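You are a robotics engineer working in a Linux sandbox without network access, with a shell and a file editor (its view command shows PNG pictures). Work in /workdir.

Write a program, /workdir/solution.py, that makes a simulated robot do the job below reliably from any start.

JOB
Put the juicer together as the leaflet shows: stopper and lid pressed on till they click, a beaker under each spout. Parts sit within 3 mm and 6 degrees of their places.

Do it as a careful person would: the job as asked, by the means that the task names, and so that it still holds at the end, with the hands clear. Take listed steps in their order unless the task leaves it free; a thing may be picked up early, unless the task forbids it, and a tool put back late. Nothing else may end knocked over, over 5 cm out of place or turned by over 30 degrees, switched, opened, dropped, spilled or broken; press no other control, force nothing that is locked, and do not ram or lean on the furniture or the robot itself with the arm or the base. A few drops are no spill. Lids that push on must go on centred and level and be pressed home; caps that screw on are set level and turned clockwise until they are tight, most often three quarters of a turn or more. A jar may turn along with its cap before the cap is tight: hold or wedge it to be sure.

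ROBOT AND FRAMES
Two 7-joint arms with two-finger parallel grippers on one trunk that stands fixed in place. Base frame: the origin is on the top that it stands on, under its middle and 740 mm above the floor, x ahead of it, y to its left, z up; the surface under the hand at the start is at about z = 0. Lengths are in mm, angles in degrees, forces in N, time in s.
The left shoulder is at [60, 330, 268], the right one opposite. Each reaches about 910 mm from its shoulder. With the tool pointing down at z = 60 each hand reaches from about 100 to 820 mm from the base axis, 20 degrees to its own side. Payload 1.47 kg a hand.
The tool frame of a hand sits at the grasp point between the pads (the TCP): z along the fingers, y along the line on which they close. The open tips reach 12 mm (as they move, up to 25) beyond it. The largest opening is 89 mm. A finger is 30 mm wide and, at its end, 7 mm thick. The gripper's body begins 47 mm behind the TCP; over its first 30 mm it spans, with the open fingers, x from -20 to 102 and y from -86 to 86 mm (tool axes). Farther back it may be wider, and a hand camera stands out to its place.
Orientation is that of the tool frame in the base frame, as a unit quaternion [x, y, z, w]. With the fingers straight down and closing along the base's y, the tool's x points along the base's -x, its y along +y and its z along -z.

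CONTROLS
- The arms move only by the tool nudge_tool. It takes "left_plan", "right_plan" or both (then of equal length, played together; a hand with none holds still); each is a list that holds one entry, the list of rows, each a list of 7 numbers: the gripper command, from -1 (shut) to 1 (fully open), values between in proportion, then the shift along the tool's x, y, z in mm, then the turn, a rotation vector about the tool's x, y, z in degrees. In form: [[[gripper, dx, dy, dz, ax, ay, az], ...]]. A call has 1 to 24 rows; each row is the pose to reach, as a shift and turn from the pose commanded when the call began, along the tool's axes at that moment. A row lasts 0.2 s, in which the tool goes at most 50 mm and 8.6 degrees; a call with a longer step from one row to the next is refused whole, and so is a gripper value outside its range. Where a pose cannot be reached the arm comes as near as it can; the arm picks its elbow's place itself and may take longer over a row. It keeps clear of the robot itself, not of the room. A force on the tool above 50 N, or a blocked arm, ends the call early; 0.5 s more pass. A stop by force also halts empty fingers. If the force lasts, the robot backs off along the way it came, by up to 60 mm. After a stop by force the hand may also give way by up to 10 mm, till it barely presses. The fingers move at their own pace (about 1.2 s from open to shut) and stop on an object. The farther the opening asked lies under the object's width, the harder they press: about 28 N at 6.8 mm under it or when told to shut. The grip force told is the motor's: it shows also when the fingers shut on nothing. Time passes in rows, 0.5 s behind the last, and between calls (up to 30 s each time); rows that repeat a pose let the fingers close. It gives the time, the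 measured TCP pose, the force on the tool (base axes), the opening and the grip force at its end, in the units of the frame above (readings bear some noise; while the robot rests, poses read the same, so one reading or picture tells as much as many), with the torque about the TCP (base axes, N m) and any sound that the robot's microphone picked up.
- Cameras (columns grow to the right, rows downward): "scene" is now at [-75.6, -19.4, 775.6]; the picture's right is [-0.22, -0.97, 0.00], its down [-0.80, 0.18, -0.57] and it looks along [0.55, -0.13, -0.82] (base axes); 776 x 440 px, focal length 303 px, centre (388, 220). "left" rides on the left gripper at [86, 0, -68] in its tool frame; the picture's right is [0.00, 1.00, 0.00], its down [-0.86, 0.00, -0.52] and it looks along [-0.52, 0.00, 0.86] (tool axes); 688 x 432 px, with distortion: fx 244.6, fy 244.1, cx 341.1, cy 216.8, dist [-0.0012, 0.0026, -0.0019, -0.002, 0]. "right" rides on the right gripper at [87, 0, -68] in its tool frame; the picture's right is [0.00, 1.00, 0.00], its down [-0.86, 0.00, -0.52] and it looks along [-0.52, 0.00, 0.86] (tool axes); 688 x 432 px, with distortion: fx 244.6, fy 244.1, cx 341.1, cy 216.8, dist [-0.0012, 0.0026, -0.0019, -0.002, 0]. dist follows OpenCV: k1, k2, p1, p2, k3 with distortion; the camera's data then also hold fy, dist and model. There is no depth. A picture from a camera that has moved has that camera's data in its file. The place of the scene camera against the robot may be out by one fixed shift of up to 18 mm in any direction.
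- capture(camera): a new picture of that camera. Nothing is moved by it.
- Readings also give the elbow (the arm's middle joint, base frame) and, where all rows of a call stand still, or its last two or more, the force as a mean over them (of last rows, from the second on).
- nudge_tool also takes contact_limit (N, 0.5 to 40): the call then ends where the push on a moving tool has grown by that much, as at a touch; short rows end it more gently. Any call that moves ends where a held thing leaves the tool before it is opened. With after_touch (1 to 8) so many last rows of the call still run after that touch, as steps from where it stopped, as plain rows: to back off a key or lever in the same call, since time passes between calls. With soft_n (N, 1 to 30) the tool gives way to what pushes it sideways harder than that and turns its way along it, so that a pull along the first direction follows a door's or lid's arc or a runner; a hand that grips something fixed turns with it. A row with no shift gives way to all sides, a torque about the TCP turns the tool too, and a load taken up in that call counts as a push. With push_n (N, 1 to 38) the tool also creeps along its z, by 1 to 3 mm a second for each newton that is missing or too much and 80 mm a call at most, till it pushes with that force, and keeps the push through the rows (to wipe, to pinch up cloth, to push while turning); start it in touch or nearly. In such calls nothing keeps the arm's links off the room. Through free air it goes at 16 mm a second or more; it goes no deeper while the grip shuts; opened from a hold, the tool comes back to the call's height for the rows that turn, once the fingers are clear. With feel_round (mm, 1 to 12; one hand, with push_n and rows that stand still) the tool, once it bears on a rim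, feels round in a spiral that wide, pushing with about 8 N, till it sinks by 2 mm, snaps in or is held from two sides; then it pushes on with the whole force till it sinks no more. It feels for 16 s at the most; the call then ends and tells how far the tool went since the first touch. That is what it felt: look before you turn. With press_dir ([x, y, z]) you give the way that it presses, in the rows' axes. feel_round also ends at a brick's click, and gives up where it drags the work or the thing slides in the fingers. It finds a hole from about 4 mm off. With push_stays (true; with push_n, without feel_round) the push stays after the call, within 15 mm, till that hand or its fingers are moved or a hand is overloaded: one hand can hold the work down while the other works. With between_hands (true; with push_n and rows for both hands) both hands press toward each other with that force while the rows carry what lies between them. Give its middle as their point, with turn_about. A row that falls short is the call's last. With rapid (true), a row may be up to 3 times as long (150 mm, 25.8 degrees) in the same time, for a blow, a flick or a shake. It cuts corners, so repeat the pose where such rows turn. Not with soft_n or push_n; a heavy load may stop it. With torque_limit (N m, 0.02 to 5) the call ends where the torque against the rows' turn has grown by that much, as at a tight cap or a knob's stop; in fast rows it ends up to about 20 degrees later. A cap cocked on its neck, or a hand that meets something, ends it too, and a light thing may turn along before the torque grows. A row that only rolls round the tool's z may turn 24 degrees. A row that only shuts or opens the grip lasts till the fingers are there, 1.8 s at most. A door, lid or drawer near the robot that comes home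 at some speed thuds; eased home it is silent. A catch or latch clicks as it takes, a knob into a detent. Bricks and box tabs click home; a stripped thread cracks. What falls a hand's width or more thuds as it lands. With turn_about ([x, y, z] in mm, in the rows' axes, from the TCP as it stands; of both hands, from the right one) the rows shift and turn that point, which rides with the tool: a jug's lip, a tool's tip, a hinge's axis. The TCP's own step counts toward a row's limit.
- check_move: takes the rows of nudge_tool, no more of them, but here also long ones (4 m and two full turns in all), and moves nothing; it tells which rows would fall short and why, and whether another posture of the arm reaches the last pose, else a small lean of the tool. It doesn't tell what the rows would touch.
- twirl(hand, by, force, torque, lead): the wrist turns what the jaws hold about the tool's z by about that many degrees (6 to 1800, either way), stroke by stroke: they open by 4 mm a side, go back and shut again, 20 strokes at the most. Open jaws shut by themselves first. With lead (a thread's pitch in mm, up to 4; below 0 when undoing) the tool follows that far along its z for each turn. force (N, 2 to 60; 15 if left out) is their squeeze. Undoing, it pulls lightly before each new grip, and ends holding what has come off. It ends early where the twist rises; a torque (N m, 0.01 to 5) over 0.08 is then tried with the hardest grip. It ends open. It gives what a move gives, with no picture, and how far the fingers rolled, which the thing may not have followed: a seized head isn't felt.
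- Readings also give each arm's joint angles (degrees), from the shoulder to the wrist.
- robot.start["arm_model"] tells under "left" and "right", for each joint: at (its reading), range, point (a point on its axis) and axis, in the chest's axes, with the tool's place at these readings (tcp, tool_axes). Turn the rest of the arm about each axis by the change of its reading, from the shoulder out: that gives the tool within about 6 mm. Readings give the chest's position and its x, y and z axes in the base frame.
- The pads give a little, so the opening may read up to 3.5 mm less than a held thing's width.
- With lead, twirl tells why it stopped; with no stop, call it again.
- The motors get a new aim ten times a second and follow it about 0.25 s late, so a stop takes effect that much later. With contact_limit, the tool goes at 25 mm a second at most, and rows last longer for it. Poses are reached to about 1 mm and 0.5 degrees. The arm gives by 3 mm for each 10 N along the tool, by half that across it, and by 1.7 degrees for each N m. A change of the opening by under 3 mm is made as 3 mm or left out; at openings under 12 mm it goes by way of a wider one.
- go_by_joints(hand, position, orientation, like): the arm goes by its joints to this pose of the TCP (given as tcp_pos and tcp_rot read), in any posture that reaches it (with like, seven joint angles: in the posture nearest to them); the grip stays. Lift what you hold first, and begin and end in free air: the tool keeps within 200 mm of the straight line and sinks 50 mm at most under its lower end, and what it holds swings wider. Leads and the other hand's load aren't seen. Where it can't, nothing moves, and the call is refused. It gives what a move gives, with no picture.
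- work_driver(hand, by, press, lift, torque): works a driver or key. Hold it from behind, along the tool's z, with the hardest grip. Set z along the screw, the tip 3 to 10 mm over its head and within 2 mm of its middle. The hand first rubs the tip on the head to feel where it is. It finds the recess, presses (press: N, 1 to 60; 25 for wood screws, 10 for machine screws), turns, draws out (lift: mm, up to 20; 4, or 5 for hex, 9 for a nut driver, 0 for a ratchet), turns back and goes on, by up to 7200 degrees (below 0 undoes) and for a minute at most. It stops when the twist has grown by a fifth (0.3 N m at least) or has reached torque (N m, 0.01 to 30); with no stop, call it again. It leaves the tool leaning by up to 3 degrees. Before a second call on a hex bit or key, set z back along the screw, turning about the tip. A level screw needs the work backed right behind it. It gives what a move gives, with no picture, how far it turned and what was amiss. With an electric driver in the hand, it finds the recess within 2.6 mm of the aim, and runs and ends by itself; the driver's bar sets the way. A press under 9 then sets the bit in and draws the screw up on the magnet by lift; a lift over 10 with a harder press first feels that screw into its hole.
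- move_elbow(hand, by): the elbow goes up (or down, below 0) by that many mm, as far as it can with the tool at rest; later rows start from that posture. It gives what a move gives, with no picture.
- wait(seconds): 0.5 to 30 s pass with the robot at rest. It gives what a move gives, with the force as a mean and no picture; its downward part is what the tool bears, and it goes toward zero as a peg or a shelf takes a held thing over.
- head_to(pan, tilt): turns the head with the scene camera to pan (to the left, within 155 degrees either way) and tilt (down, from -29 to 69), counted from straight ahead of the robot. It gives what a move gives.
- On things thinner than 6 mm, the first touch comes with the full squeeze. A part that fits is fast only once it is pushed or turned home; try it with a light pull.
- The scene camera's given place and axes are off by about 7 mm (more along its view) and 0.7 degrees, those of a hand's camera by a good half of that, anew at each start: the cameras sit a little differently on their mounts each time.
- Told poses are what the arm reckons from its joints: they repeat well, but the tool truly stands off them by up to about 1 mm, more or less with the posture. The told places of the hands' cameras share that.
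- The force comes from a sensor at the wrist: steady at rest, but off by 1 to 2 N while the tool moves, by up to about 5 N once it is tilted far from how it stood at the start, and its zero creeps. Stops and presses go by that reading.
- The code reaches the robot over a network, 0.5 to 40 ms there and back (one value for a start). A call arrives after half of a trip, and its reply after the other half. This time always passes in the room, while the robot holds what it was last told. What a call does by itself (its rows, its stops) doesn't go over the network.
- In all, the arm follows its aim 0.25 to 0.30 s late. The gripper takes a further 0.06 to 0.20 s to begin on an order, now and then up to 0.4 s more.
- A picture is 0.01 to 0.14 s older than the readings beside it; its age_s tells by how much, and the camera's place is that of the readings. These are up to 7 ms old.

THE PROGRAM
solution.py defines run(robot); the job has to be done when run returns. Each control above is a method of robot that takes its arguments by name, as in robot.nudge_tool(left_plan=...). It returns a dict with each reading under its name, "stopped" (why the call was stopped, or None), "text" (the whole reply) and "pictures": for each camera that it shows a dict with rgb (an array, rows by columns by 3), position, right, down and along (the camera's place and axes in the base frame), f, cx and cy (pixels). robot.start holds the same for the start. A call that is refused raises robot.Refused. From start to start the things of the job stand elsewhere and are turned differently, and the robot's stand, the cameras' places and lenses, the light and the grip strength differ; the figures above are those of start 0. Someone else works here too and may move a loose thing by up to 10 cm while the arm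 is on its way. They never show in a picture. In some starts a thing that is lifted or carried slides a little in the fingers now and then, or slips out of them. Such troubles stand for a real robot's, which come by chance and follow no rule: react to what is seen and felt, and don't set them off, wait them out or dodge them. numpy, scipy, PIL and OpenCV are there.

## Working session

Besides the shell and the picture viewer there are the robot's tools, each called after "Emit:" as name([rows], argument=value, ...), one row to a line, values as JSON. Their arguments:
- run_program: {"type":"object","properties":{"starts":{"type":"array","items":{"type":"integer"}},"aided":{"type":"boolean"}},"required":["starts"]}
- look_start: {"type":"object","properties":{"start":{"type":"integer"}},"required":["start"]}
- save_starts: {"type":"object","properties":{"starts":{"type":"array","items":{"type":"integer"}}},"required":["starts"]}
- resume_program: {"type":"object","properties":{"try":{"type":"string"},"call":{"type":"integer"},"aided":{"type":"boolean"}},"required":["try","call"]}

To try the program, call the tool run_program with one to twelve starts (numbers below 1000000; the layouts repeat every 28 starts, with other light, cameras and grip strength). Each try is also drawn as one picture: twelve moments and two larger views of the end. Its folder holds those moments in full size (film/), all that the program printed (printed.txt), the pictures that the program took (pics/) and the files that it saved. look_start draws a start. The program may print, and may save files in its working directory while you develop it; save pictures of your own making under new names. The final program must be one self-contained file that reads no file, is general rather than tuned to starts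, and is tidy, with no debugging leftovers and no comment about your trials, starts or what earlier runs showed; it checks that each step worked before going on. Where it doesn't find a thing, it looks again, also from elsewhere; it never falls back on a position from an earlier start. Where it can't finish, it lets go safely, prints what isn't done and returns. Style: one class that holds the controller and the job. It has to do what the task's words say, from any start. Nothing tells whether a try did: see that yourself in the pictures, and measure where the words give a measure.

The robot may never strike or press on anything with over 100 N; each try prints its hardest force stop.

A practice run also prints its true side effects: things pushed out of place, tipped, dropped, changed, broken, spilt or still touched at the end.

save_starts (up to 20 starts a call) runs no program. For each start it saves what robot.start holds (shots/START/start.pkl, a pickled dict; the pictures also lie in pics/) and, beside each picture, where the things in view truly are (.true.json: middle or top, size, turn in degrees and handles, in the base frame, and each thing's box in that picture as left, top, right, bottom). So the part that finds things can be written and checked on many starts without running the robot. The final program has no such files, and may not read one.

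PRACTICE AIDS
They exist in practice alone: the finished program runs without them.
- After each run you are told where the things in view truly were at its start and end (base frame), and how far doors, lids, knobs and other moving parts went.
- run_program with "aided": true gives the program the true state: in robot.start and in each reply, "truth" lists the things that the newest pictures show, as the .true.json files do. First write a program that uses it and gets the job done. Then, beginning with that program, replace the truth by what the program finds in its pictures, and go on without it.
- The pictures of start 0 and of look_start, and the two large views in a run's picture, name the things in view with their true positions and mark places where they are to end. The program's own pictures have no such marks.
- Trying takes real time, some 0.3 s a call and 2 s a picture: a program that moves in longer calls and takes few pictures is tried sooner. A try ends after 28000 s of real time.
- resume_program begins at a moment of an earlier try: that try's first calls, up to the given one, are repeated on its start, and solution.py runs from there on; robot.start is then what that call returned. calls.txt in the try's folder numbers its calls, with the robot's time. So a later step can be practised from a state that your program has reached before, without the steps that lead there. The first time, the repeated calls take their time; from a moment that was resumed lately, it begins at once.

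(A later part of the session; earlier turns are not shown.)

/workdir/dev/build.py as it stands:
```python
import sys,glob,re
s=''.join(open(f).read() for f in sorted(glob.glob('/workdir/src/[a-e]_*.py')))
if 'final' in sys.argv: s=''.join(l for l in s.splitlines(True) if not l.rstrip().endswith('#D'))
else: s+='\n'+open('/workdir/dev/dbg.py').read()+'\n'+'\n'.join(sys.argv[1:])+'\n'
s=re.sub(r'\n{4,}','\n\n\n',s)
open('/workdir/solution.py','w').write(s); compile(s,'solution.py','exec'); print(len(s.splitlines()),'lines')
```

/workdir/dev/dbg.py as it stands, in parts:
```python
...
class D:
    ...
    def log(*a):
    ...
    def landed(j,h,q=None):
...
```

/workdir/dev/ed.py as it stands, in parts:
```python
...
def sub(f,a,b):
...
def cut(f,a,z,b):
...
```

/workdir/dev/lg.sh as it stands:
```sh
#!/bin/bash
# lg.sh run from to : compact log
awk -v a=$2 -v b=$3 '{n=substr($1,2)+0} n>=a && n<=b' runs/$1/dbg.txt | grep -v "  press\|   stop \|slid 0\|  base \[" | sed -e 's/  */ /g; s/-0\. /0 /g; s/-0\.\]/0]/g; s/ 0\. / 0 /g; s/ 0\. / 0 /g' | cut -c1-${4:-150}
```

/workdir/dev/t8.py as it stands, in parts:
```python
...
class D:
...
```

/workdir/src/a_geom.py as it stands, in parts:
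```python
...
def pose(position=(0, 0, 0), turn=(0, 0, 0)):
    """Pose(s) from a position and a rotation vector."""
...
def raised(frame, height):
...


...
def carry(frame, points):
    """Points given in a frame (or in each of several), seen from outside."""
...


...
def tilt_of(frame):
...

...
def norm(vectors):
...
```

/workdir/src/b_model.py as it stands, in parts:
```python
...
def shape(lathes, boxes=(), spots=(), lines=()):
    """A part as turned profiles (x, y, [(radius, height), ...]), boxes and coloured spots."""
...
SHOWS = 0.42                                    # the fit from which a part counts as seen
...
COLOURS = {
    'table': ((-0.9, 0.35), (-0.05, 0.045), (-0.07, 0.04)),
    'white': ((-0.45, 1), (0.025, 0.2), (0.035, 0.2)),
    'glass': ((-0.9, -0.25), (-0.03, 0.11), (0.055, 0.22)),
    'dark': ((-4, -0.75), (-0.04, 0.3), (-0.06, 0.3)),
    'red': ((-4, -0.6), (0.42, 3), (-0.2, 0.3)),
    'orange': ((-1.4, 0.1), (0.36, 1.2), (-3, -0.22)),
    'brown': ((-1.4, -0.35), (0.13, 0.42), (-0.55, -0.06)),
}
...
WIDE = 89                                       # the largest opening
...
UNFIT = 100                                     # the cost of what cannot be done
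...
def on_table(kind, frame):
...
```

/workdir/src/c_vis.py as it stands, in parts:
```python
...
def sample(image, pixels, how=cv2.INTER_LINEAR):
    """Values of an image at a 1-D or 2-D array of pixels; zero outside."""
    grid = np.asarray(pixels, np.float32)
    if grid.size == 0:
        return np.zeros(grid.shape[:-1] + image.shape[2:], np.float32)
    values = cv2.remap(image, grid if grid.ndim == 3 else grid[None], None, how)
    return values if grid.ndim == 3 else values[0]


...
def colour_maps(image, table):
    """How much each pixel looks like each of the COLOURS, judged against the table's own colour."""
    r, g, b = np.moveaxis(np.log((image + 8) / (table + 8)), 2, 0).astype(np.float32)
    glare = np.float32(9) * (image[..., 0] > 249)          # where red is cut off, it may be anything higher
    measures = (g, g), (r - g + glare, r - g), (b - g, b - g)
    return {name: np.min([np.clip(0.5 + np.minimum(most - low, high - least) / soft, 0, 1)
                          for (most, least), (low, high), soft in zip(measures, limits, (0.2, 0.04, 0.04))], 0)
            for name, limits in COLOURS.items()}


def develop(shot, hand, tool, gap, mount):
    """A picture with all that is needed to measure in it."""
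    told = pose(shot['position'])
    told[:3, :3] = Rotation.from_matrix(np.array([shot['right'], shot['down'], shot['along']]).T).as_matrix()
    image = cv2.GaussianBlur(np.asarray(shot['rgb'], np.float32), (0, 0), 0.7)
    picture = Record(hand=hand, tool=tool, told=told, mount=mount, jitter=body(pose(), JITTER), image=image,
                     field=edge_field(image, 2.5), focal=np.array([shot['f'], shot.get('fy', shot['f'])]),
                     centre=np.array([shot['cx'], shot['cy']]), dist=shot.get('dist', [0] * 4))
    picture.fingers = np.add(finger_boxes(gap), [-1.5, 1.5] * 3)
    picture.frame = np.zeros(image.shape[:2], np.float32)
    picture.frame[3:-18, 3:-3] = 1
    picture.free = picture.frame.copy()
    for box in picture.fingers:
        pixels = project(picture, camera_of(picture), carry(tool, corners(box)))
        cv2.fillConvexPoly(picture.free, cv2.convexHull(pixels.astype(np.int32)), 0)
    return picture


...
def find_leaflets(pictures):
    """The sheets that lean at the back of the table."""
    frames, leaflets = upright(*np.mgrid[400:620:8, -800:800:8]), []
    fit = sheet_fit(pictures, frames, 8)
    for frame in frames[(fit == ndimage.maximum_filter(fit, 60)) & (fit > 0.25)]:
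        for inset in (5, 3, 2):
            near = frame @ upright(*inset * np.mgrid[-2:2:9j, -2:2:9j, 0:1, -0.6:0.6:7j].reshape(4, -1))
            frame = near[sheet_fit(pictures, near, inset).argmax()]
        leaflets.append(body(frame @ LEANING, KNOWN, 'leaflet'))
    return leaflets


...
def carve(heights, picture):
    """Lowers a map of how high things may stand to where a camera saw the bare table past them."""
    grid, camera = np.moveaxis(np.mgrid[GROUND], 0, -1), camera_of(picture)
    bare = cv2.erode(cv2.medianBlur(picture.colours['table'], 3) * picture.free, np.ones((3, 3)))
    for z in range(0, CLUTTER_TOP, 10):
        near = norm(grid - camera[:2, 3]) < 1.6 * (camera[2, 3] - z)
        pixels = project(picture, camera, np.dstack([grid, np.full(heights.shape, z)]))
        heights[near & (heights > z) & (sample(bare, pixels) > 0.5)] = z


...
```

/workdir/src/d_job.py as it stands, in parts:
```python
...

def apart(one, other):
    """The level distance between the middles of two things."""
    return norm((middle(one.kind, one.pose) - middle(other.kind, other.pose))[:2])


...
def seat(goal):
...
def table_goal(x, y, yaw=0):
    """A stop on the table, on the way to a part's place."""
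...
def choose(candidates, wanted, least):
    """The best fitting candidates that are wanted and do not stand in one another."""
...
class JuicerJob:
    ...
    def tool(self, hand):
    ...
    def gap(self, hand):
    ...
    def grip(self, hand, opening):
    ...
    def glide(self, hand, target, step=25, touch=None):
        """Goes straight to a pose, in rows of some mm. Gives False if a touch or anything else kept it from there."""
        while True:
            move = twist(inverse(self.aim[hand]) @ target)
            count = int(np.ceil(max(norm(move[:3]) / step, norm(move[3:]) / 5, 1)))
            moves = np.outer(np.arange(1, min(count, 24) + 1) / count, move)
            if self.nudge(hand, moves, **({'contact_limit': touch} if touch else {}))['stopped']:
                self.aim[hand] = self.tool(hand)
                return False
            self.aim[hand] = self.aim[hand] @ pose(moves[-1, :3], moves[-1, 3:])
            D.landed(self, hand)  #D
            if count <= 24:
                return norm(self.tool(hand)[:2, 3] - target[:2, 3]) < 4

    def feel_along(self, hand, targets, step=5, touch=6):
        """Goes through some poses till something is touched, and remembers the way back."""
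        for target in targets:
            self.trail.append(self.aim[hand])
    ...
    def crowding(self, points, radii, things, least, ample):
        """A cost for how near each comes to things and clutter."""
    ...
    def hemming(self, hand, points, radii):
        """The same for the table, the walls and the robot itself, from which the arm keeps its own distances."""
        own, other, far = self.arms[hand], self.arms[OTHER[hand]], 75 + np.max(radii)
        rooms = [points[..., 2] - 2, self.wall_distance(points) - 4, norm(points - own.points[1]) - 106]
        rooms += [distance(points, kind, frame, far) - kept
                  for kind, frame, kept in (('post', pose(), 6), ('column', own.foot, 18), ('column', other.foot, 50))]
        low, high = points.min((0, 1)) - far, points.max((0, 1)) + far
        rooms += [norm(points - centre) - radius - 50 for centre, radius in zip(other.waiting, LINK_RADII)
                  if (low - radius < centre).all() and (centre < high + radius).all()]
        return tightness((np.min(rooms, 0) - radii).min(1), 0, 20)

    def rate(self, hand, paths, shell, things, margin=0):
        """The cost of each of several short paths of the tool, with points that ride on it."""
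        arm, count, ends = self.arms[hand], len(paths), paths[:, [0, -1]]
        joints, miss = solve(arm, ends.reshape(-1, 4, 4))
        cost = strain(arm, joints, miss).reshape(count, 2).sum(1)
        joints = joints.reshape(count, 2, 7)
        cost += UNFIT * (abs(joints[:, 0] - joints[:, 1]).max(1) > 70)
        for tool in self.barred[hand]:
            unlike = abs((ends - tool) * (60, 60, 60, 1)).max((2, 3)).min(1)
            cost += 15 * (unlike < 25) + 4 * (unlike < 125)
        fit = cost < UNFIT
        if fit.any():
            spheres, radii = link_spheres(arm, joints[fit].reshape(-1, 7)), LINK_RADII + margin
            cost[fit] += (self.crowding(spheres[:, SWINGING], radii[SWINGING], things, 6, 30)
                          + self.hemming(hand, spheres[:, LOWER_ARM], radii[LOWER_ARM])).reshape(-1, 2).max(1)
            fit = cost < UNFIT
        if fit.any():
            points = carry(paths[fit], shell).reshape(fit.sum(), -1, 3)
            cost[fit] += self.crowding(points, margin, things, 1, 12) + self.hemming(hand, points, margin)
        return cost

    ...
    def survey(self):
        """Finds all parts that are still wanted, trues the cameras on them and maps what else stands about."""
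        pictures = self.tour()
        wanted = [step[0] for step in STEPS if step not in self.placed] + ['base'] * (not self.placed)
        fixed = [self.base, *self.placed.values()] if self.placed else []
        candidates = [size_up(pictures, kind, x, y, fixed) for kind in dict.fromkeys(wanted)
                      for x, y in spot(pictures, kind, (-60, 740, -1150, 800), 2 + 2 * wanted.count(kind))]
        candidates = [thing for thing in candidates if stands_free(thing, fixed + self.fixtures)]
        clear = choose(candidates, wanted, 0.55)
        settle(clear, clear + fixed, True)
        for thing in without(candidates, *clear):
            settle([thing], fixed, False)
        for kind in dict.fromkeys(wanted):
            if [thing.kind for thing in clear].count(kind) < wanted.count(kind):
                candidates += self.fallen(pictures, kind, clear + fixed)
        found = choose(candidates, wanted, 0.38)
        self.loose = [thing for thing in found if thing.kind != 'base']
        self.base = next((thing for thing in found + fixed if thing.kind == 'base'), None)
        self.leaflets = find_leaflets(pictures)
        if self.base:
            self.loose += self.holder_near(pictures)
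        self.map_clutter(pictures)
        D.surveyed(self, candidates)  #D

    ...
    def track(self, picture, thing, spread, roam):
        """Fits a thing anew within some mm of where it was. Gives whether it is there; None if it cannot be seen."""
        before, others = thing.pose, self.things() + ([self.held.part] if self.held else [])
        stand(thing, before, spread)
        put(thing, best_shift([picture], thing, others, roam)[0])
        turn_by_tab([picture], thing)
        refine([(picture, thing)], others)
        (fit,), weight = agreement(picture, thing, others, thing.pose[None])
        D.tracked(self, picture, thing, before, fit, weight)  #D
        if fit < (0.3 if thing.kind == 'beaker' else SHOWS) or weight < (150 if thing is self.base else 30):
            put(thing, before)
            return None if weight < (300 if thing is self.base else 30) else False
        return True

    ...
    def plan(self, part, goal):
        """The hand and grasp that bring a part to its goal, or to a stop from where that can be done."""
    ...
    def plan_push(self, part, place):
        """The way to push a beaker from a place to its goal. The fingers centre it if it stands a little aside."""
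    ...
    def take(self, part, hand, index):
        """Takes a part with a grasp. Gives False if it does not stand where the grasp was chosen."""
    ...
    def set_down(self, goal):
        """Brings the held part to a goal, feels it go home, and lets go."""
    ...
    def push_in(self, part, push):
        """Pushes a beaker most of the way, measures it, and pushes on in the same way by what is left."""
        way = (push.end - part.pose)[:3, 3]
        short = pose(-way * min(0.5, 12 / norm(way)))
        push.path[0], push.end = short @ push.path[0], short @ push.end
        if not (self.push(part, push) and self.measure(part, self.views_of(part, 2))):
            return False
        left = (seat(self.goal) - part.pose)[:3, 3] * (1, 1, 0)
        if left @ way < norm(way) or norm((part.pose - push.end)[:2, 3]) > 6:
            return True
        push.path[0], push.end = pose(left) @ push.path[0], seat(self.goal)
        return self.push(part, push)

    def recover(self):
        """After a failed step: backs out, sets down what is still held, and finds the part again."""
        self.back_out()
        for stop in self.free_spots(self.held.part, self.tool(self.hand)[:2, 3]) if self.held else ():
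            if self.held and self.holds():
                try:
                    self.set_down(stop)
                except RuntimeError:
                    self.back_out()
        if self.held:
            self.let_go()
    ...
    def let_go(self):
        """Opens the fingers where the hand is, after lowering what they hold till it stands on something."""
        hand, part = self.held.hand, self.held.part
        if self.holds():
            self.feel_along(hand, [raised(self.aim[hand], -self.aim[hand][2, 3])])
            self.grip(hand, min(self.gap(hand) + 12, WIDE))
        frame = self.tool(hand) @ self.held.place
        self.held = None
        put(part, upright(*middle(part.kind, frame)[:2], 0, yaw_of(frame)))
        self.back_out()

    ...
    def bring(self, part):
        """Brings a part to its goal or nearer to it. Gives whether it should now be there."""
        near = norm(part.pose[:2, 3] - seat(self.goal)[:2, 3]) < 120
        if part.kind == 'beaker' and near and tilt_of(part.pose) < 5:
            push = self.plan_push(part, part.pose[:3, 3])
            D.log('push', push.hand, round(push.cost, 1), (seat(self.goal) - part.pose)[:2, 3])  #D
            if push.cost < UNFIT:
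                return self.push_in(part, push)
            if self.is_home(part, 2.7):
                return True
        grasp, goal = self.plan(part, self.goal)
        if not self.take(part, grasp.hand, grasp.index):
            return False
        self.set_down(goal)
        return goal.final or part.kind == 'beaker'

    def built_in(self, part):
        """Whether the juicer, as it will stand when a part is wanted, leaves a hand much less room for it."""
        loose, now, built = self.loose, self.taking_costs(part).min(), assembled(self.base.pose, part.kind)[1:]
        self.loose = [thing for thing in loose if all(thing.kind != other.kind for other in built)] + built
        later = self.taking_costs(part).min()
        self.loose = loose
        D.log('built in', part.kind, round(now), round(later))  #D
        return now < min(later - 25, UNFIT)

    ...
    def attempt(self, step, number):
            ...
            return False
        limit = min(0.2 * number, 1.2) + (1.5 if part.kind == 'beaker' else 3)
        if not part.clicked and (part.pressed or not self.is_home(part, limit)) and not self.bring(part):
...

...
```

View /workdir/pics/a.png

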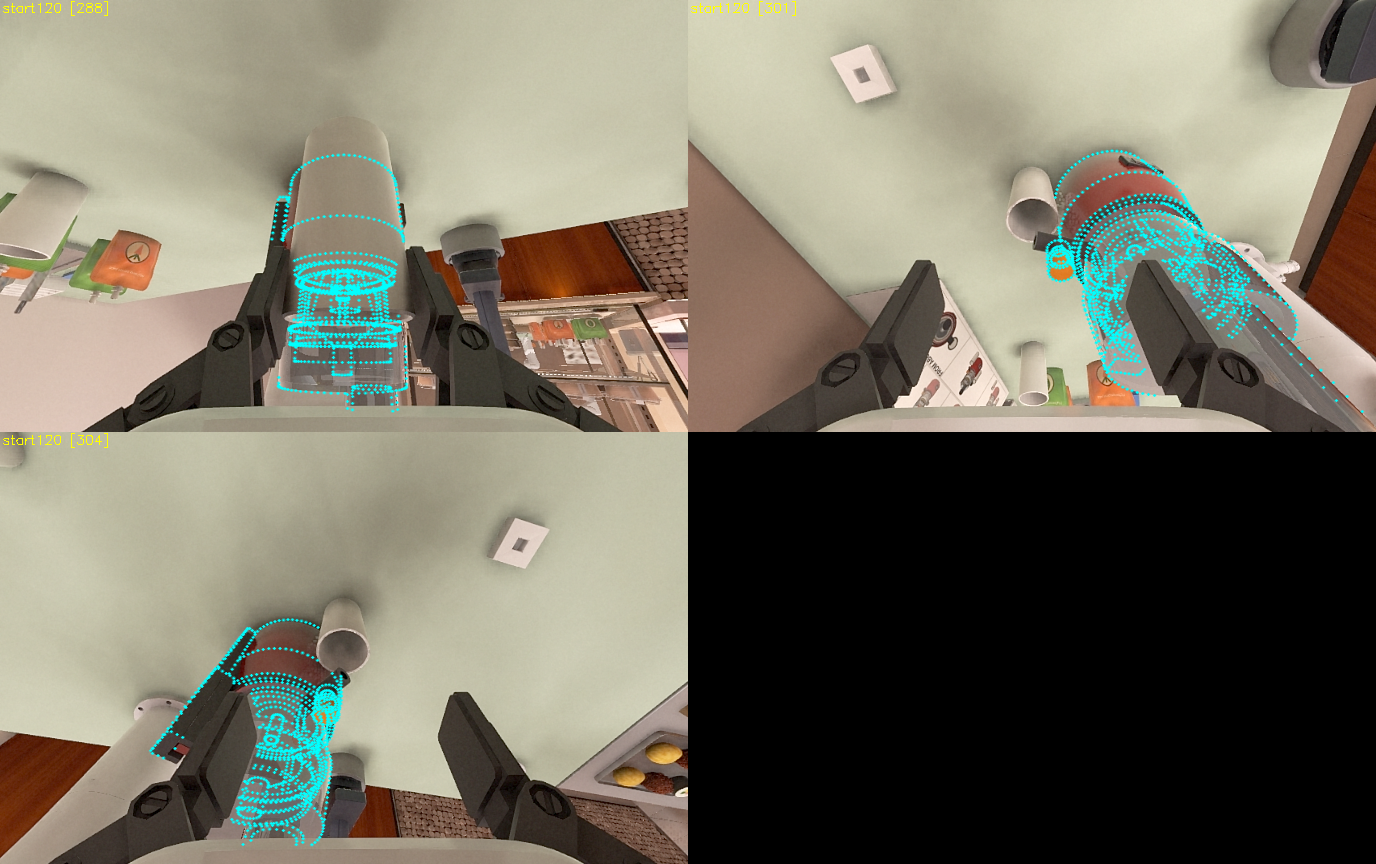

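```bash
cd /workdir; python3 - <<'E'
import glob,re
for f in sorted(glob.glob('runs/01[5-9]_*/dbg.txt')):
    L=[re.sub(r'\s+',' ',l) for l in open(f)]
    for i,l in enumerate(L):
        if 'set beaker' in l and 'track base' in L[i-1]:
            s=next((x for x in L[i:] if 'sits' in x),'')
            lean=next((x for x in L[i::-1] if '->' in x),'').split('lean')[-1]
            t=[x.split(' w ')[1][:17] for x in L[i:i+5] if 'track base' in x]
            print(f[5:17],lean,L[i-1].split('fit')[1][:26],'|',s.split('beaker')[-1][:20],'|',t)
E
dev/lg.sh 019_start123 345 445 140 | head -60
```

```text
016_start60/  -30 True   0.54 w 518 [-0.3 0.4 0. - |  2 [-2. -0.5 0. ] ti | ['1797 [ 0.9 -1.4 0', '2048 [ 0.2 0.9 -0']
016_start62/  -30 True   0.53 w 353 [-0.1 0.1 0. - |  2 [-1.7 0.6 -0. ] t | ['1776 [-0.3 0.5 0.', '1561 [ 0.6 -0.9 0']
016_start62/  -30 True   0.53 w 431 [0.2 0.2 0. 0. |  2 [-1.3 -0.2 -0. ]  | ['1776 [-0.7 0.6 0.', '1583 [ 0.7 -0.7 -']
016_start62/  -30 True   0.52 w 580 [-0.3 0.9 0. - |  2 [-3.1 1.5 0. ] ti | []
016_start62/  -30 True   0.57 w 623 [ 1.5 -0.9 0.  |  2 [-3.1 1.5 0. ] ti | []
016_start62/  -30 True   0.55 w 625 [0.3 0.1 0. 0. |  2 [-3.1 1.5 0. ] ti | []
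016_start62/  -30 True   0.55 w 613 [-1.3 1. 0. -0 |  2 [-3.1 1.5 0. ] ti | ['1721 [ 1.1 0.8 0.', '2028 [ 0.3 -1.1 0']
016_start64/  -30 True   0.56 w 445 [-0.3 1. -0. 0 |  2 [-2.5 0.9 -0. ] t | ['1864 [ 1. -0.8 -0', '1525 [-0.2 -0.6 0']
016_start64/  -30 True   0.57 w 440 [-1.2 0.1 -0.  |  2 [-6.2 -0.6 0. ] t | ['1813 [ 2.2 2.1 -0', '1587 [ 0.2 -0.5 0']
016_start64/  -30 True   0.52 w 430 [-0.5 0.2 -0.  |  2 [-3.7 0.4 -0. ] t | ['1830 [ 1.2 0.6 -0', '1550 [-0.4 -0.7 0']
016_start64/  -30 True   0.63 w 416 [-1.5 -1.5 -0. |  2 [-1.5 -0.8 -0. ]  | ['1816 [ 1.8 2.1 -0', '1601 [ 0.2 -0.7 0']
016_start69/  -30 True   0.60 w 339 [ 0.4 -2.4 -0. |  2 [2.5 0.3 0. ] til | ['1834 [-0.5 -0.9 -', '1616 [ 0.5 0.8 -0']
016_start69/  -30 True   0.59 w 611 [ 0.4 -0.1 -0. |  2 [ 0.7 -1. 0. ] ti | ['1854 [-2.5 0.2 -0', '2044 [ 1. -0.3 -0']
016_start76/  -30 True   0.50 w 564 [ 0.2 1. -0. - |  2 [-0.7 0.4 0. ] ti | ['1882 [-0.4 -0.8 -', '1778 [ 0.5 0.5 -0']
016_start80/  -30 True   0.46 w 455 [-0.6 -1.3 -0. |  2 [ 1.1 -1. 0. ] ti | ['1795 [-0.1 1.3 0.', '1650 [-0.3 -0.1 0']
016_start81/  -30 True   0.55 w 467 [-0.3 0.6 -0.  |  2 [0.2 0.4 0. ] til | ['1889 [ 0.6 0.1 -0', '2118 [-0.5 -0.3 -']
016_start81/  -30 True   0.59 w 605 [ 0.9 1.9 -0.  |  2 [ 0.2 -0.4 0. ] t | ['1919 [-0.4 -1.1 -', '2063 [ 0.6 0. -0.']
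018_start56/  -30 True   0.60 w 446 [ 0.5 0.8 -0.  |  2 [0.1 0.1 0. ] til | []
018_start59/  -30 True   0.62 w 278 [ 0.3 0.2 0. 0 |  2 [0.8 0.3 0. ] til | ['1893 [-0.1 -0.4 -', '1484 [-0.1 -0.3 -']
018_start60/  -30 True   0.62 w 515 [ 1.3 -1.5 -0. |  2 [ 2.3 -0.8 0. ] t | ['1800 [-1.5 0.4 -0', '1735 [-0.2 0.3 -0']
018_start60/  -30 True   0.61 w 508 [ 0.6 0.1 -0.  |  2 [ 0.7 -0.8 0. ] t | ['1808 [-0.4 -0.4 -', '1769 [ 0.1 0.8 -0']
018_start62/  -30 True   0.57 w 299 [ 0. 0.3 0. 0. |  2 [-1.8 0.5 0. ] ti | ['1800 [-0.1 -0.3 -', '1583 [ 0.9 -0.9 0']
018_start62/  -30 True   0.52 w 422 [-0. 0.5 0. -0 |  2 [0.3 1.2 0. ] til | ['1801 [-0.6 0.4 -0', '1597 [ 0.9 -0.8 0']
018_start78/  -30 True   0.51 w 564 [-0.6 0.7 -0.  |  2 [-0.6 0.9 0. ] ti | ['1540 [ 0.3 -0.8 0', '1890 [ 0.1 0.4 -0']
018_start78/  45 True   0.66 w 1930 [ 0.6 -1.3 0. |  2 [ 0.7 -0.4 0. ] t | ['1722 [-0.3 0.7 -0']
018_start83/  -30 True   0.61 w 379 [-1.2 -0.4 -0. |  2 [-0.4 -1.1 0. ] t | ['1875 [ 1.5 0.2 -0', '1904 [ 0. 0.4 -0.']
018_start85/  -30 True   0.70 w 386 [ 0.1 0.2 -0.  |  2 [1.9 0. 0. ] tilt | ['1794 [-0.6 0.2 -0', '1626 [-0.2 0. -0.']
018_start85/  -30 True   0.55 w 523 [ 0.3 -0.2 -0. |  2 [0.4 0.7 0. ] til | ['1880 [ 0.1 -0.5 -', '2007 [ 0. 0.8 -0.']
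018_start89/  -30 True   0.52 w 482 [ 0.3 1.2 -0.  |  2 [-1.2 0.1 0. ] ti | ['1433 [ 1.2 -0.9 0', '1799 [ 0.1 1.1 -0']
018_start94/  -30 True   0.67 w 469 [-0.7 -1.4 -0. |  2 [-0.9 -1.5 -0. ]  | ['1868 [ 1.4 1.3 0.', '1970 [ 1. -0.9 0.']
019_start120  -30 True   0.64 w 497 [-0.8 1.5 -0.  |  2 [-2.5 0.1 0. ] ti | ['1855 [ 2.5 -1. -0', '1500 [ 0.3 1.1 -0']
019_start123  45 True   0.73 w 1917 [ 1.3 0.1 -0. |  2 [0.1 1. 0. ] tilt | []
019_start123  -30 True   0.54 w 501 [ 1.1 0.2 -0.  |  2 [ 2. -1. 0.] tilt | ['1794 [-1.7 0.4 -0', '2005 [ 0.1 1. -0.']
019_start126  -30 True   0.62 w 556 [-0.3 0.8 -0.  |  2 [-1.2 1.3 0. ] ti | ['1836 [-0. -0.9 -0', '1991 [ 1.2 0.9 -0']
019_start127  -30 True   0.56 w 461 [ 0.4 1.2 -0.  |  2 [-0.2 0.8 -0. ] t | ['1879 [ 0.1 -1.4 0', '2028 [-0.1 0.5 0.']
019_start128  -30 True   0.57 w 457 [-0.7 0.2 -0.  |  2 [ 0.5 -1. 0. ] ti | ['1815 [ 0.1 0.5 -0', '1631 [ 0.8 0.2 0.']
019_start128  -30 True   0.65 w 438 [ 0.4 1.1 -0.  |  2 [1. 0.6 0. ] tilt | ['1880 [-0.7 -1.1 -', '2072 [-0.4 -0.5 -']
019_start129  -30 True   0.65 w 509 [-1. 0.8 -0. - |  2 [ 1.2 -1.2 0. ] t | ['1898 [ 0.3 0.9 -0', '1498 [-0.3 -0.5 -']
019_start129  -30 True   0.53 w 478 [-0.3 0.4 -0.  |  2 [-2.2 0.7 0. ] ti | ['1911 [ 0.9 -0.7 -']
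019_start131  -30 True   0.45 w 506 [ 0.1 0.8 -0.  |  2 [ 0.1 -0.3 0. ] t | ['1919 [ 0.5 -0.6 -', '1490 [-0.3 -0.1 -']
019_start131  -30 True   0.56 w 912 [ 1.1 -0.2 0.  |  2 [0.7 1.2 0. ] til | ['1842 [-0.6 -0.2 -']
019_start133  -30 True   0.64 w 440 [-0.1 0.5 -0.  |  2 [0.8 0.7 0. ] til | ['1906 [ 0.1 -0.3 -', '1530 [ 0.3 -0.1 0']
019_start133  -30 True   0.57 w 412 [ 0.7 -0.1 -0. |  2 [ 0.1 -0.4 0. ] t | ['1705 [-0.6 0.2 -0', '1785 [-0.1 0.3 -0']
[346] track beaker r [346] fit 0.89 w 601 [-0.1 0 0 0 0 0 ]
[349] track beaker r [349] fit 0.68 w 582 [ 0.4 0.1 0 0 0 0 ]
[354] held beaker gap 55.1 first 0.64 [-0.6 0.2 -0.2 0.2 0.3 0 ]
[358] held beaker gap 55.1 steady 0.89 [ 0.5 -0.2 0 -0.1 0 0 ]
[358] carry beaker 3.0 turn 0 [ 12.2 -53.6 6. ] [ 0 0 44.]
[361] held beaker gap 55.1 steady 0.91 [ 0.2 -0.4 0.2 0 0 0 ]
[361] track base+ r [361] fit 0.54 w 501 [ 1.1 0.2 0 0 0 0 ]
[366] set beaker short [ 0.2 -0.1 0.6] [0.9, -1.0, -0.1]
[377] track base+ r [374] fit 0.61 w 1794 [-1.7 0.4 0 0 0 0 ]
[377] track beaker r [374] fit 0.84 w 371 [ 0.4 -0.1 0 0 0 0 ]
[377] track base+ r [377] fit 0.77 w 2005 [ 0.1 1. 0 0 0 0 ]
[377] track beaker r [377] fit 0.66 w 269 [-0.1 0.1 0 0 0 0 ]
[377] sits beaker 2 [ 2. -1. 0.] tilt 0.0 turn 0.0
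[377] push left 107.5 [-0.5 -2.2]
[382] feeling [ 220.1 -100.8 363.7] 9.8
[383] feeling [228. -86.2 336.2] 9.8
[384] feeling [234.1 -74. 307.9] 9.8
[385] feeling [238.4 -64.2 279.1] 9.8
[386] feeling [240.9 -56.7 250. ] 9.8
[388] track base+ r [380] fit 0.58 w 1752 [-0.2 -0.8 0 0 0 0 ]
[388] track beaker r [380] fit 0.87 w 374 [-0.1 -0.6 0 0 0 0 ]
[388] track base+ r [388] fit 0.68 w 1981 [ 0.2 0.2 0 0 0 -0.1]
[388] track beaker r [388] fit 0.62 w 340 [-0.2 0.3 0 0 0 0 ]
[388] sits beaker 2 [ 1.9 -0.8 0 ] tilt 0.0 turn 0.0
[388] push left 104.1 [-0.3 -2.1]
[388] feeling [237.7 -63.7 278.9] 9.5
[389] feeling [233.5 -73.4 307.8] 9.5
[390] feeling [227.5 -85.7 336.2] 9.5
[391] feeling [ 219.7 -100.2 363.7] 9.5
[392] feeling [ 210.3 -117.1 390.1] 9.5
[398] feeling [ 220.4 -100.9 363.7] 9.8
[399] feeling [228.3 -86.4 336.2] 9.8
[400] feeling [234.4 -74.1 307.9] 9.8
[401] feeling [238.7 -64.2 279.1] 9.8
[402] feeling [241.2 -56.7 250. ] 9.8
[404] track base+ r [396] fit 0.57 w 1735 [-0.3 -0.4 0 0 0 0 ]
[404] track beaker r [396] fit 0.88 w 373 [0 -0.5 0 0 0 0 ]
[404] track base+ r [404] fit 0.66 w 1974 [ 0.5 0.4 0 0 0 -0.1]
[404] track beaker r [404] fit 0.57 w 341 [ 0.1 0.5 0 0 0 0 ]
[404] sits beaker 2 [ 2. -0.7 0 ] tilt 0.0 turn 0.1
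[404] push left 104.2 [-0.3 -2.1]
[404] feeling [239.1 -63.7 279.1] 10.0
[405] feeling [234.7 -73.5 307.9] 10.0
[406] feeling [228.5 -85.7 336.1] 10.0
[407] feeling [ 220.6 -100.3 363.5] 10.0
[408] feeling [ 210.9 -117.1 389.8] 10.0
[414] feeling [ 220.2 -100.7 363.7] 9.8
[415] feeling [228.1 -86.2 336.2] 9.8
[416] feeling [234.2 -73.9 307.9] 9.8
[417] feeling [238.6 -64. 279.1] 9.8
[418] feeling [241.1 -56.5 250. ] 9.8
[420] track base+ r [412] fit 0.58 w 1722 [-0.4 0 0 0 0 0 ]
[420] track beaker r [412] fit 0.86 w 373 [-0.3 -0.2 0 0 0 0 ]
[420] track base+ r [420] fit 0.66 w 1981 [ 0.3 0 0 0 0 -0.1]
[420] track beaker r [420] fit 0.59 w 341 [ 0 0.2 0 0 0 0 ]
[420] sits beaker 2 [ 1.9 -0.9 0 ] tilt 0.0 turn 0.1
[420] == done beaker clock 785.4 real 1676 cpu 126
[420] feeling [238.4 -63.2 279.1] 9.9
[421] feeling [234. -73. 308.] 9.9
[422] feeling [227.9 -85.3 336.3] 9.9
```

```bash
cd /workdir; mkdir -p dev/old/src_ctx7; cp src/* dev/old/src_ctx7/; cat dev/ed.py; dev/lg.sh 019_start126 72 110 170
```

```text
A,B,C,J=('/workdir/src/'+f for f in ('a_geom.py','b_model.py','c_vis.py','d_job.py'))
def sub(f,a,b):
    s=open(f).read(); assert s.count(a)==1,(f,a,s.count(a)); open(f,'w').write(s.replace(a,b))
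def cut(f,a,z,b):
    s=open(f).read(); assert s.count(a)==1,(f,a,s.count(a)); i=s.index(a); k=s.index(z,i+1); open(f,'w').write(s[:i]+b+s[k:])
[74] held stopper gap 20.7 first 0.63 [ 0.2 0 0 0 0.1 0 ]
[78] held stopper gap 20.7 steady 0.67 [ 0.4 -0.1 0.8 0 -0.1 0 ]
[78] held stopper gap 20.7 SLID 0.76 [-9.5 -1. 4.6 -1.3 -8.3 -3.4]
[78] carry stopper 239.1 turn 330 [ 0 0 31.] [ 0 0 31.]
[78] carry stopper 231.2 turn 330 [ 0 0 31.] [ 0 0 31.]
[78] TROUBLE the stopper cannot be set down there as it sits in the fingers
[79] held stopper gap 20.7 steady 0.76 [-0.1 0 0.1 0 0 0 ]
[79] carry stopper 210.8 turn 75 [ 0 0 31.] [ 0 0 31.]
[79] carry stopper 8.6 turn 75 [ 0 0 31.] [ 0 0 31.]
[83] held stopper gap 20.7 steady 0.59 [-0.2 0.1 -0.1 0 0 0 ]
[83] held stopper gap 20.7 SLID 0.66 [ -0.1 0.2 0 -0.9 -18.8 -10.2]
[83] carry stopper 217.6 turn 210 [ 0 0 31.] [ 0 0 31.]
[83] carry stopper 213.9 turn 210 [ 0 0 31.] [ 0 0 31.]
[84] held stopper gap 20.7 steady 0.59 [-0.2 0 -0.2 0 0 0 ]
[84] held stopper gap 20.7 SLID 0.65 [ 0.6 0 -0.6 -1.1 2.4 -1. ]
[84] carry stopper 206.8 turn 150 [ 0 0 31.] [ 0 0 31.]
[84] carry stopper 213.9 turn 195 [ 0 0 31.] [ 0 0 31.]
[85] held stopper gap 20.7 steady 0.67 [ 0.1 0 0.1 0 0 0 ]
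[85] carry stopper 215.1 turn 30 [ 0 0 31.] [ 0 0 31.]
[85] carry stopper 212.2 turn 30 [ 0 0 31.] [ 0 0 31.]
[86] held stopper gap 20.7 steady 0.65 [ 0 0 0 0 0 0]
[86] carry stopper 215.1 turn 0 [ 0 0 31.] [ 0 0 31.]
[86] carry stopper 212.2 turn 0 [ 0 0 31.] [ 0 0 31.]
[87] held stopper gap 20.7 steady 0.65 [ 0 0 0 0 0 0]
[87] carry stopper 215.1 turn 60 [ 0 0 31.] [ 0 0 31.]
[87] carry stopper 212.2 turn 60 [ 0 0 31.] [ 0 0 31.]
[98] recognise stopper 0.84@[ 536.6 -393.8 13. ]t0 0.84@[ 536.6 -393.8 13. ]t0
[98] plan stopper taking [ 2.3 217.3] setting [ 4. 124.]
[98] -> right 8.7 lean -15 True
[102] track stopper r [102] fit 0.81 w 161 [-0.4 0.4 0 0 0 0 ]
[105] track stopper r [105] fit 0.73 w 207 [ 0.2 -0.2 0 0 0 0 ]
[110] held stopper gap 20.7 first 0.80 [ 0.3 0.2 0.2 0 0.3 0 ]
```

```bash
cd /workdir; PYTHONPATH=dev python3 - <<'E'
from ed import *
sub(B,"'brown': ((-1.4, -0.35), (0.13, 0.42), (-0.55, -0.06)),","'brown': ((-1.7, -0.35), (0.13, 0.54), (-0.7, -0.06)),")
# pictures: less memory
sub(C,'''    """Values of an image at a 1-D or 2-D array of pixels; zero outside."""''','''    """Values of an image at a 1-D or 2-D array of pixels; zero outside. Bytes count from zero to one."""''')
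sub(C,'''    values = cv2.remap(image, grid if grid.ndim == 3 else grid[None], None, how)
''','''    values = cv2.remap(image, grid if grid.ndim == 3 else grid[None], None, how)
    values = values / np.float32(255) if image.dtype == np.uint8 else values
''')
sub(C,'''    return {name: np.min([np.clip(0.5 + np.minimum(most - low, high - least) / soft, 0, 1)
                          for (most, least), (low, high), soft in zip(measures, limits, (0.2, 0.04, 0.04))], 0)
            for name, limits in COLOURS.items()}''','''    return {name: np.min([np.uint8(255 * np.clip(0.5 + np.minimum(most - low, high - least) / soft, 0, 1))
                          for (most, least), (low, high), soft in zip(measures, limits, (0.2, 0.04, 0.04))], 0)
            for name, limits in COLOURS.items()}''')
sub(C,'''np.zeros(image.shape[:2], np.float32)
    picture.frame[3:-18, 3:-3] = 1
''','''np.zeros(image.shape[:2], np.uint8)
    picture.frame[3:-18, 3:-3] = 255
''')
sub(C,"cv2.medianBlur(picture.colours['table'], 3) * picture.free,","cv2.medianBlur(picture.colours['table'], 3) & picture.free,")
sub(C,"    for frame in frames[(fit == ndimage.maximum_filter(fit, 60)) & (fit > 0.25)]:","    for frame in frames[1:][((fit == ndimage.maximum_filter(fit, 60)) & (fit > 0.25))[1:]]:")
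sub(J,'''        found = choose(candidates, wanted, 0.38)
''','''        found = choose(candidates, wanted, 0.38)
        for thing in found:
            thing.views = []
''')
sub(J,'''            fit = cost < UNFIT
        if fit.any():
            points = carry(paths[fit], shell).reshape(fit.sum(), -1, 3)
            cost[fit] += self.crowding(points, margin, things, 1, 12) + self.hemming(hand, points, margin)
''','''        for some in in_lots(np.flatnonzero(cost < UNFIT)):
            points = carry(paths[some], shell).reshape(len(some), -1, 3)
            cost[some] += self.crowding(points, margin, things, 1, 12) + self.hemming(hand, points, margin)
''')
sub(J,'''def apart(one, other):''','''def in_lots(items, size=24):
    return [items[start:start + size] for start in range(0, len(items), size)]


def apart(one, other):''')
sub(J,"('column', own.foot, 18)","('column', own.foot, 38)")
sub(J,'''            D.landed(self, hand)  #D
            if count <= 24:
                return norm(self.tool(hand)[:2, 3] - target[:2, 3]) < 4
''','''            D.landed(self, hand)  #D
            if norm((self.tool(hand) - self.aim[hand])[:2, 3]) > (4 if count <= 24 else 10):
                self.aim[hand] = self.tool(hand)
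                return False
            if count <= 24:
                return True
''')
sub(J,'''        if fit < (0.3 if thing.kind == 'beaker' else SHOWS) or weight < (150 if thing is self.base else 30):''','''        alone = thing is not self.base and on_table(thing.kind, before)
        if fit < (0.3 if alone else SHOWS) or weight < (150 if thing is self.base else 30):''')
sub(J,'''            self.feel_along(hand, [raised(self.aim[hand], -self.aim[hand][2, 3])])
            self.grip(hand, min(self.gap(hand) + 12, WIDE))
''','''            self.feel_along(hand, [raised(self.aim[hand], -self.aim[hand][2, 3])])
        self.grip(hand, min(self.gap(hand) + 14, WIDE))
''')
cut(J,"        near = norm(part.pose[:2, 3] - seat(self.goal)[:2, 3]) < 120\n","    def built_in",'''        left = (seat(self.goal) - part.pose)[:3, 3]
        near = part.kind == 'beaker' and norm(left) < 120 and tilt_of(part.pose) < 5
        if near:
            push = self.plan_push(part, part.pose[:3, 3])
            D.log('push', push.hand, round(push.cost, 1), left[:2])  #D
            if push.cost < UNFIT:
                return self.push_in(part, push)
        grasp, goal = self.plan(part, self.goal)
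        if not self.take(part, grasp.hand, grasp.index):
            return False
        if near and goal.final and norm(left) < 6:      # a small shift is truest from where the hand found it
            goal = table_goal(*part.pose[:2, 3] + left[:2])
        self.set_down(goal)
        return goal.final or part.kind == 'beaker'

''')
sub(J,"limit = min(0.2 * number, 1.2) + (1.5 if part.kind == 'beaker' else 3)","limit = 0.1 * number + (1.5 if part.kind == 'beaker' else 3)")
E
grep -n "\.free\|\.frame\|colours\[" src/*.py | grep -v "sample("; cd dev; (OMP_NUM_THREADS=1 /usr/bin/time -v python3 t8.py $(seq 0 13) > /tmp/t8a.txt 2>/tmp/t8a.err &  OMP_NUM_THREADS=1 python3 t8.py $(seq 14 27) > /tmp/t8b.txt 2>&1; wait); cat /tmp/t8a.txt /tmp/t8b.txt; grep -i "maximum res\|Error" /tmp/t8a.err
```

```text
src/c_vis.py:65:    picture.frame = np.zeros(image.shape[:2], np.uint8)
src/c_vis.py:66:    picture.frame[3:-18, 3:-3] = 255
src/c_vis.py:67:    picture.free = picture.frame.copy()
src/c_vis.py:70:        cv2.fillConvexPoly(picture.free, cv2.convexHull(pixels.astype(np.int32)), 0)
src/c_vis.py:513:    bare = cv2.erode(cv2.medianBlur(picture.colours['table'], 3) & picture.free, np.ones((3, 3)))
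src/d_job.py:582:        for stop in self.free_spots(part, MIDDLE) if max(taking.min(), setting.min()) < UNFIT else ():
src/d_job.py:843:        for stop in self.free_spots(self.held.part, self.tool(self.hand)[:2, 3]) if self.held else ():
src/d_job.py:941:                for stop in self.free_spots(part, MIDDLE)[:1]:
14 R T3 bowl:r0/0 stop:r8/-15 cage:l13/0 stra:r9/0 auge:r0/0 lid:r0/0 push:r1/0 beak:r2/-30>PUSHr3 beak:r5/-30 18s
15 R T3 bowl:r1/-15 stop:r5/0 cage:r7/0 stra:r7/0 auge:l4/-15 lid:r3/0 push:r2/-15 beak:r0/-15>PUSHr3 beak:r5/-30 22s
16 R T3 bowl:r0/0 stop:r6/0 cage:r8/0 stra:r7/0 auge:r0/0 lid:r0/0 push:r1/0 beak:r5/-30 beak:r5/-30 16s
17 R T3 bowl:r0/0 stop:r5/0 cage:r7/0 stra:r7/0 auge:r0/0 lid:r0/-15 push:r1/-15 beak:r7/-30 beak:r5/-30 14s
18 R T3 bowl:r1/-15 stop:r5/0 cage:r7/0 stra:r7/0 auge:r2/-15 lid:r1/-15 push:r1/-15 beak:r2/30>PUSHr3 beak:r5/-30 20s
19 R T3 bowl:r1/-15 stop:r5/0 cage:r7/0 stra:r7/0 auge:l3/-15 lid:r2/0 push:r1/-15 beak:r5/-30 beak:r15/-30 20s
20 R T3 bowl:r1/-15 stop:l7/0 cage:l7/0 stra:l7/0 auge:l1/-15 lid:r2/0 push:r1/-15 beak:PUSHr4 beak:r5/-30 16s
21 R T3 bowl:r1/0 stop:r5/0 cage:r7/0 stra:r7/0 auge:r1/-15 lid:r0/0 push:r1/-15 beak:r5/-30 beak:r9/-45 16s
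22 R SHOVEr10[-44.   0.] T3 EARLY stopper7[340. -20.] bowl:r0/0 stop:r5/0 cage:r7/0 stra:r7/0 auge:r0/0 lid:r1/0 push:r1/0 beak:r6/-30 beak:r12/-30 19s
23  T5 bowl:r0/0 stop:r5/0 cage:r7/0 stra:r7/0 auge:l10/-30 lid:r3/-15 push:r1/0 beak:r3/-15>PUSHr5 beak:r5/-30 25s
24 R T3 bowl:r0/0 stop:r8/-15 cage:r7/0 stra:r7/0 auge:r1/-15 lid:r0/0 push:r1/0 beak:r5/-30 beak:r1/-15>PUSHr4 37s
25 R T6 EARLY stopper15[ 380. -100.] bowl:r1/0 stop:r8/-15 cage:r7/0 stra:r7/0 auge:l4/-15 lid:r2/0 push:l3/0 beak:r7/-30 beak:l8/-30 26s
26  T6 bowl:r0/0 stop:r5/0 cage:r10/0 stra:r7/0 auge:l2/0 lid:l0/0 push:l1/0 beak:l5/-30 beak:l8/-45 18s
27 R T24 SHIFTr13[-34.  28.] bowl:r0/0 stop:r8/-15 cage:r7/0 stra:r7/0 auge:r0/0 lid:r0/0 push:r1/0 beak:r6/-30 beak:r0/0>PUSHr6 31s
```

```bash
cd /workdir; PYTHONPATH=dev python3 - <<'E'
from ed import *
sub(J,"[:2, 3]) > (4 if count <= 24 else 10):","[:2, 3]) > 4:")
E
cd dev; echo "    import resource; print('  MB',resource.getrusage(0).ru_maxrss//1024) if V else 0" >> t8.py; (OMP_NUM_THREADS=1 python3 t8.py $(seq 0 6) > /tmp/t8a.txt 2>&1 &  OMP_NUM_THREADS=1 python3 t8.py $(seq 7 13) > /tmp/t8b.txt 2>&1; wait); cat /tmp/t8a.txt /tmp/t8b.txt
```

```text
0 R SHOVEr9[-44.   0.] T132 SHIFTr3[ 17. -41.] bowl:r1/-15 stop:r5/0 cage:r7/0 stra:r7/0 auge:r1/-15 lid:r0/0 push:r1/0 beak:r1/-15>PUSHr3 beak:r5/-30 41s
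1 R T3 bowl:r1/-15 stop:r7/0 cage:l10/0 stra:r9/0 auge:r1/-15 lid:r0/0 push:r1/0 beak:r5/-30 beak:r5/-30 16s
2 R T341 SHIFTl30[ 42. -12.] bowl:r1/-15 stop:r5/0 cage:r7/0 stra:r7/0 auge:r0/0 lid:r0/0 push:r1/0 beak:r5/-30 beak:r0/-15>PUSHr29 28s
3 R T8 bowl:r1/-15 stop:r13/0 cage:r7/0 stra:r7/0 auge:l3/-15 lid:r2/0 push:r1/0 beak:r5/-30 beak:r2/-30>PUSHr12 18s
4 R T3 bowl:r0/0 stop:r8/-15 cage:r7/0 stra:r7/0 auge:r1/-15 lid:r0/0 push:r1/0 beak:r3/-30>PUSHr5 beak:r5/-30 17s
5 R T6 bowl:r0/0 stop:r5/0 cage:r7/0 stra:r7/0 auge:l3/-15 lid:r4/-30 push:r1/-15 beak:l4/-30>PUSHl5 beak:l5/-30 21s
6 R T3 bowl:r0/0 stop:r7/0 cage:r7/0 stra:r7/0 auge:l3/-15 lid:r3/0 push:l3/0 beak:l5/-30 beak:r4/-30>PUSHr4 22s
7 R T19 bowl:r9/0 stop:r18/-30 cage:r9/0 stra:r7/0 auge:r1/-15 lid:r9/0 push:r1/0 beak:r2/-30>PUSHr22 beak:r20/-30 22s
8 R T107 SHIFTr3[43.  8.] bowl:r0/0 stop:r5/0 cage:r8/0 stra:l9/0 auge:l0/0 lid:r2/0 push:l9/-30 beak:l5/-30 beak:l1/-15>PUSHl8 27s
9 R T3 bowl:r0/0 stop:r11/-30 cage:r7/0 stra:r7/0 auge:r2/-15 lid:r0/-15 push:r1/-15 beak:r5/-30 beak:r6/-30 13s
10 R T5 bowl:r0/0 stop:r5/0 cage:r7/0 stra:r7/0 auge:r1/15 lid:r0/0 push:l4/-15 beak:l2/-30>PUSHl3 beak:l5/-30 22s
11 R T5 bowl:r0/0 stop:r5/0 cage:r7/0 stra:l9/0 auge:l1/15 lid:r2/0 push:l3/-15 beak:l15/45 beak:r7/-30 21s
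12 R T3 bowl:r0/0 stop:r5/0 cage:r8/0 stra:r7/0 auge:l4/-15 lid:r2/0 push:l16/-15 beak:l7/-30 beak:l5/-30 16s
13 R T3 bowl:r1/-15 stop:l7/0 cage:l7/0 stra:l7/0 auge:l0/0 lid:r2/0 push:l9/-30 beak:l5/-30 beak:r10/-30 15s
```

```bash
cd /workdir; python3 dev/build.py "MAXFAIL=7"; (while true; do echo "$(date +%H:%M) $(free -m | awk '/Mem/{print $3}') $(ps -eo rss,cmd --sort=-rss | sed -n 2,4p | awk '{printf "%d ", $1/1024}')"; sleep 30; done > /tmp/mem.txt 2>&1 &)
```

```text
2043 lines
```

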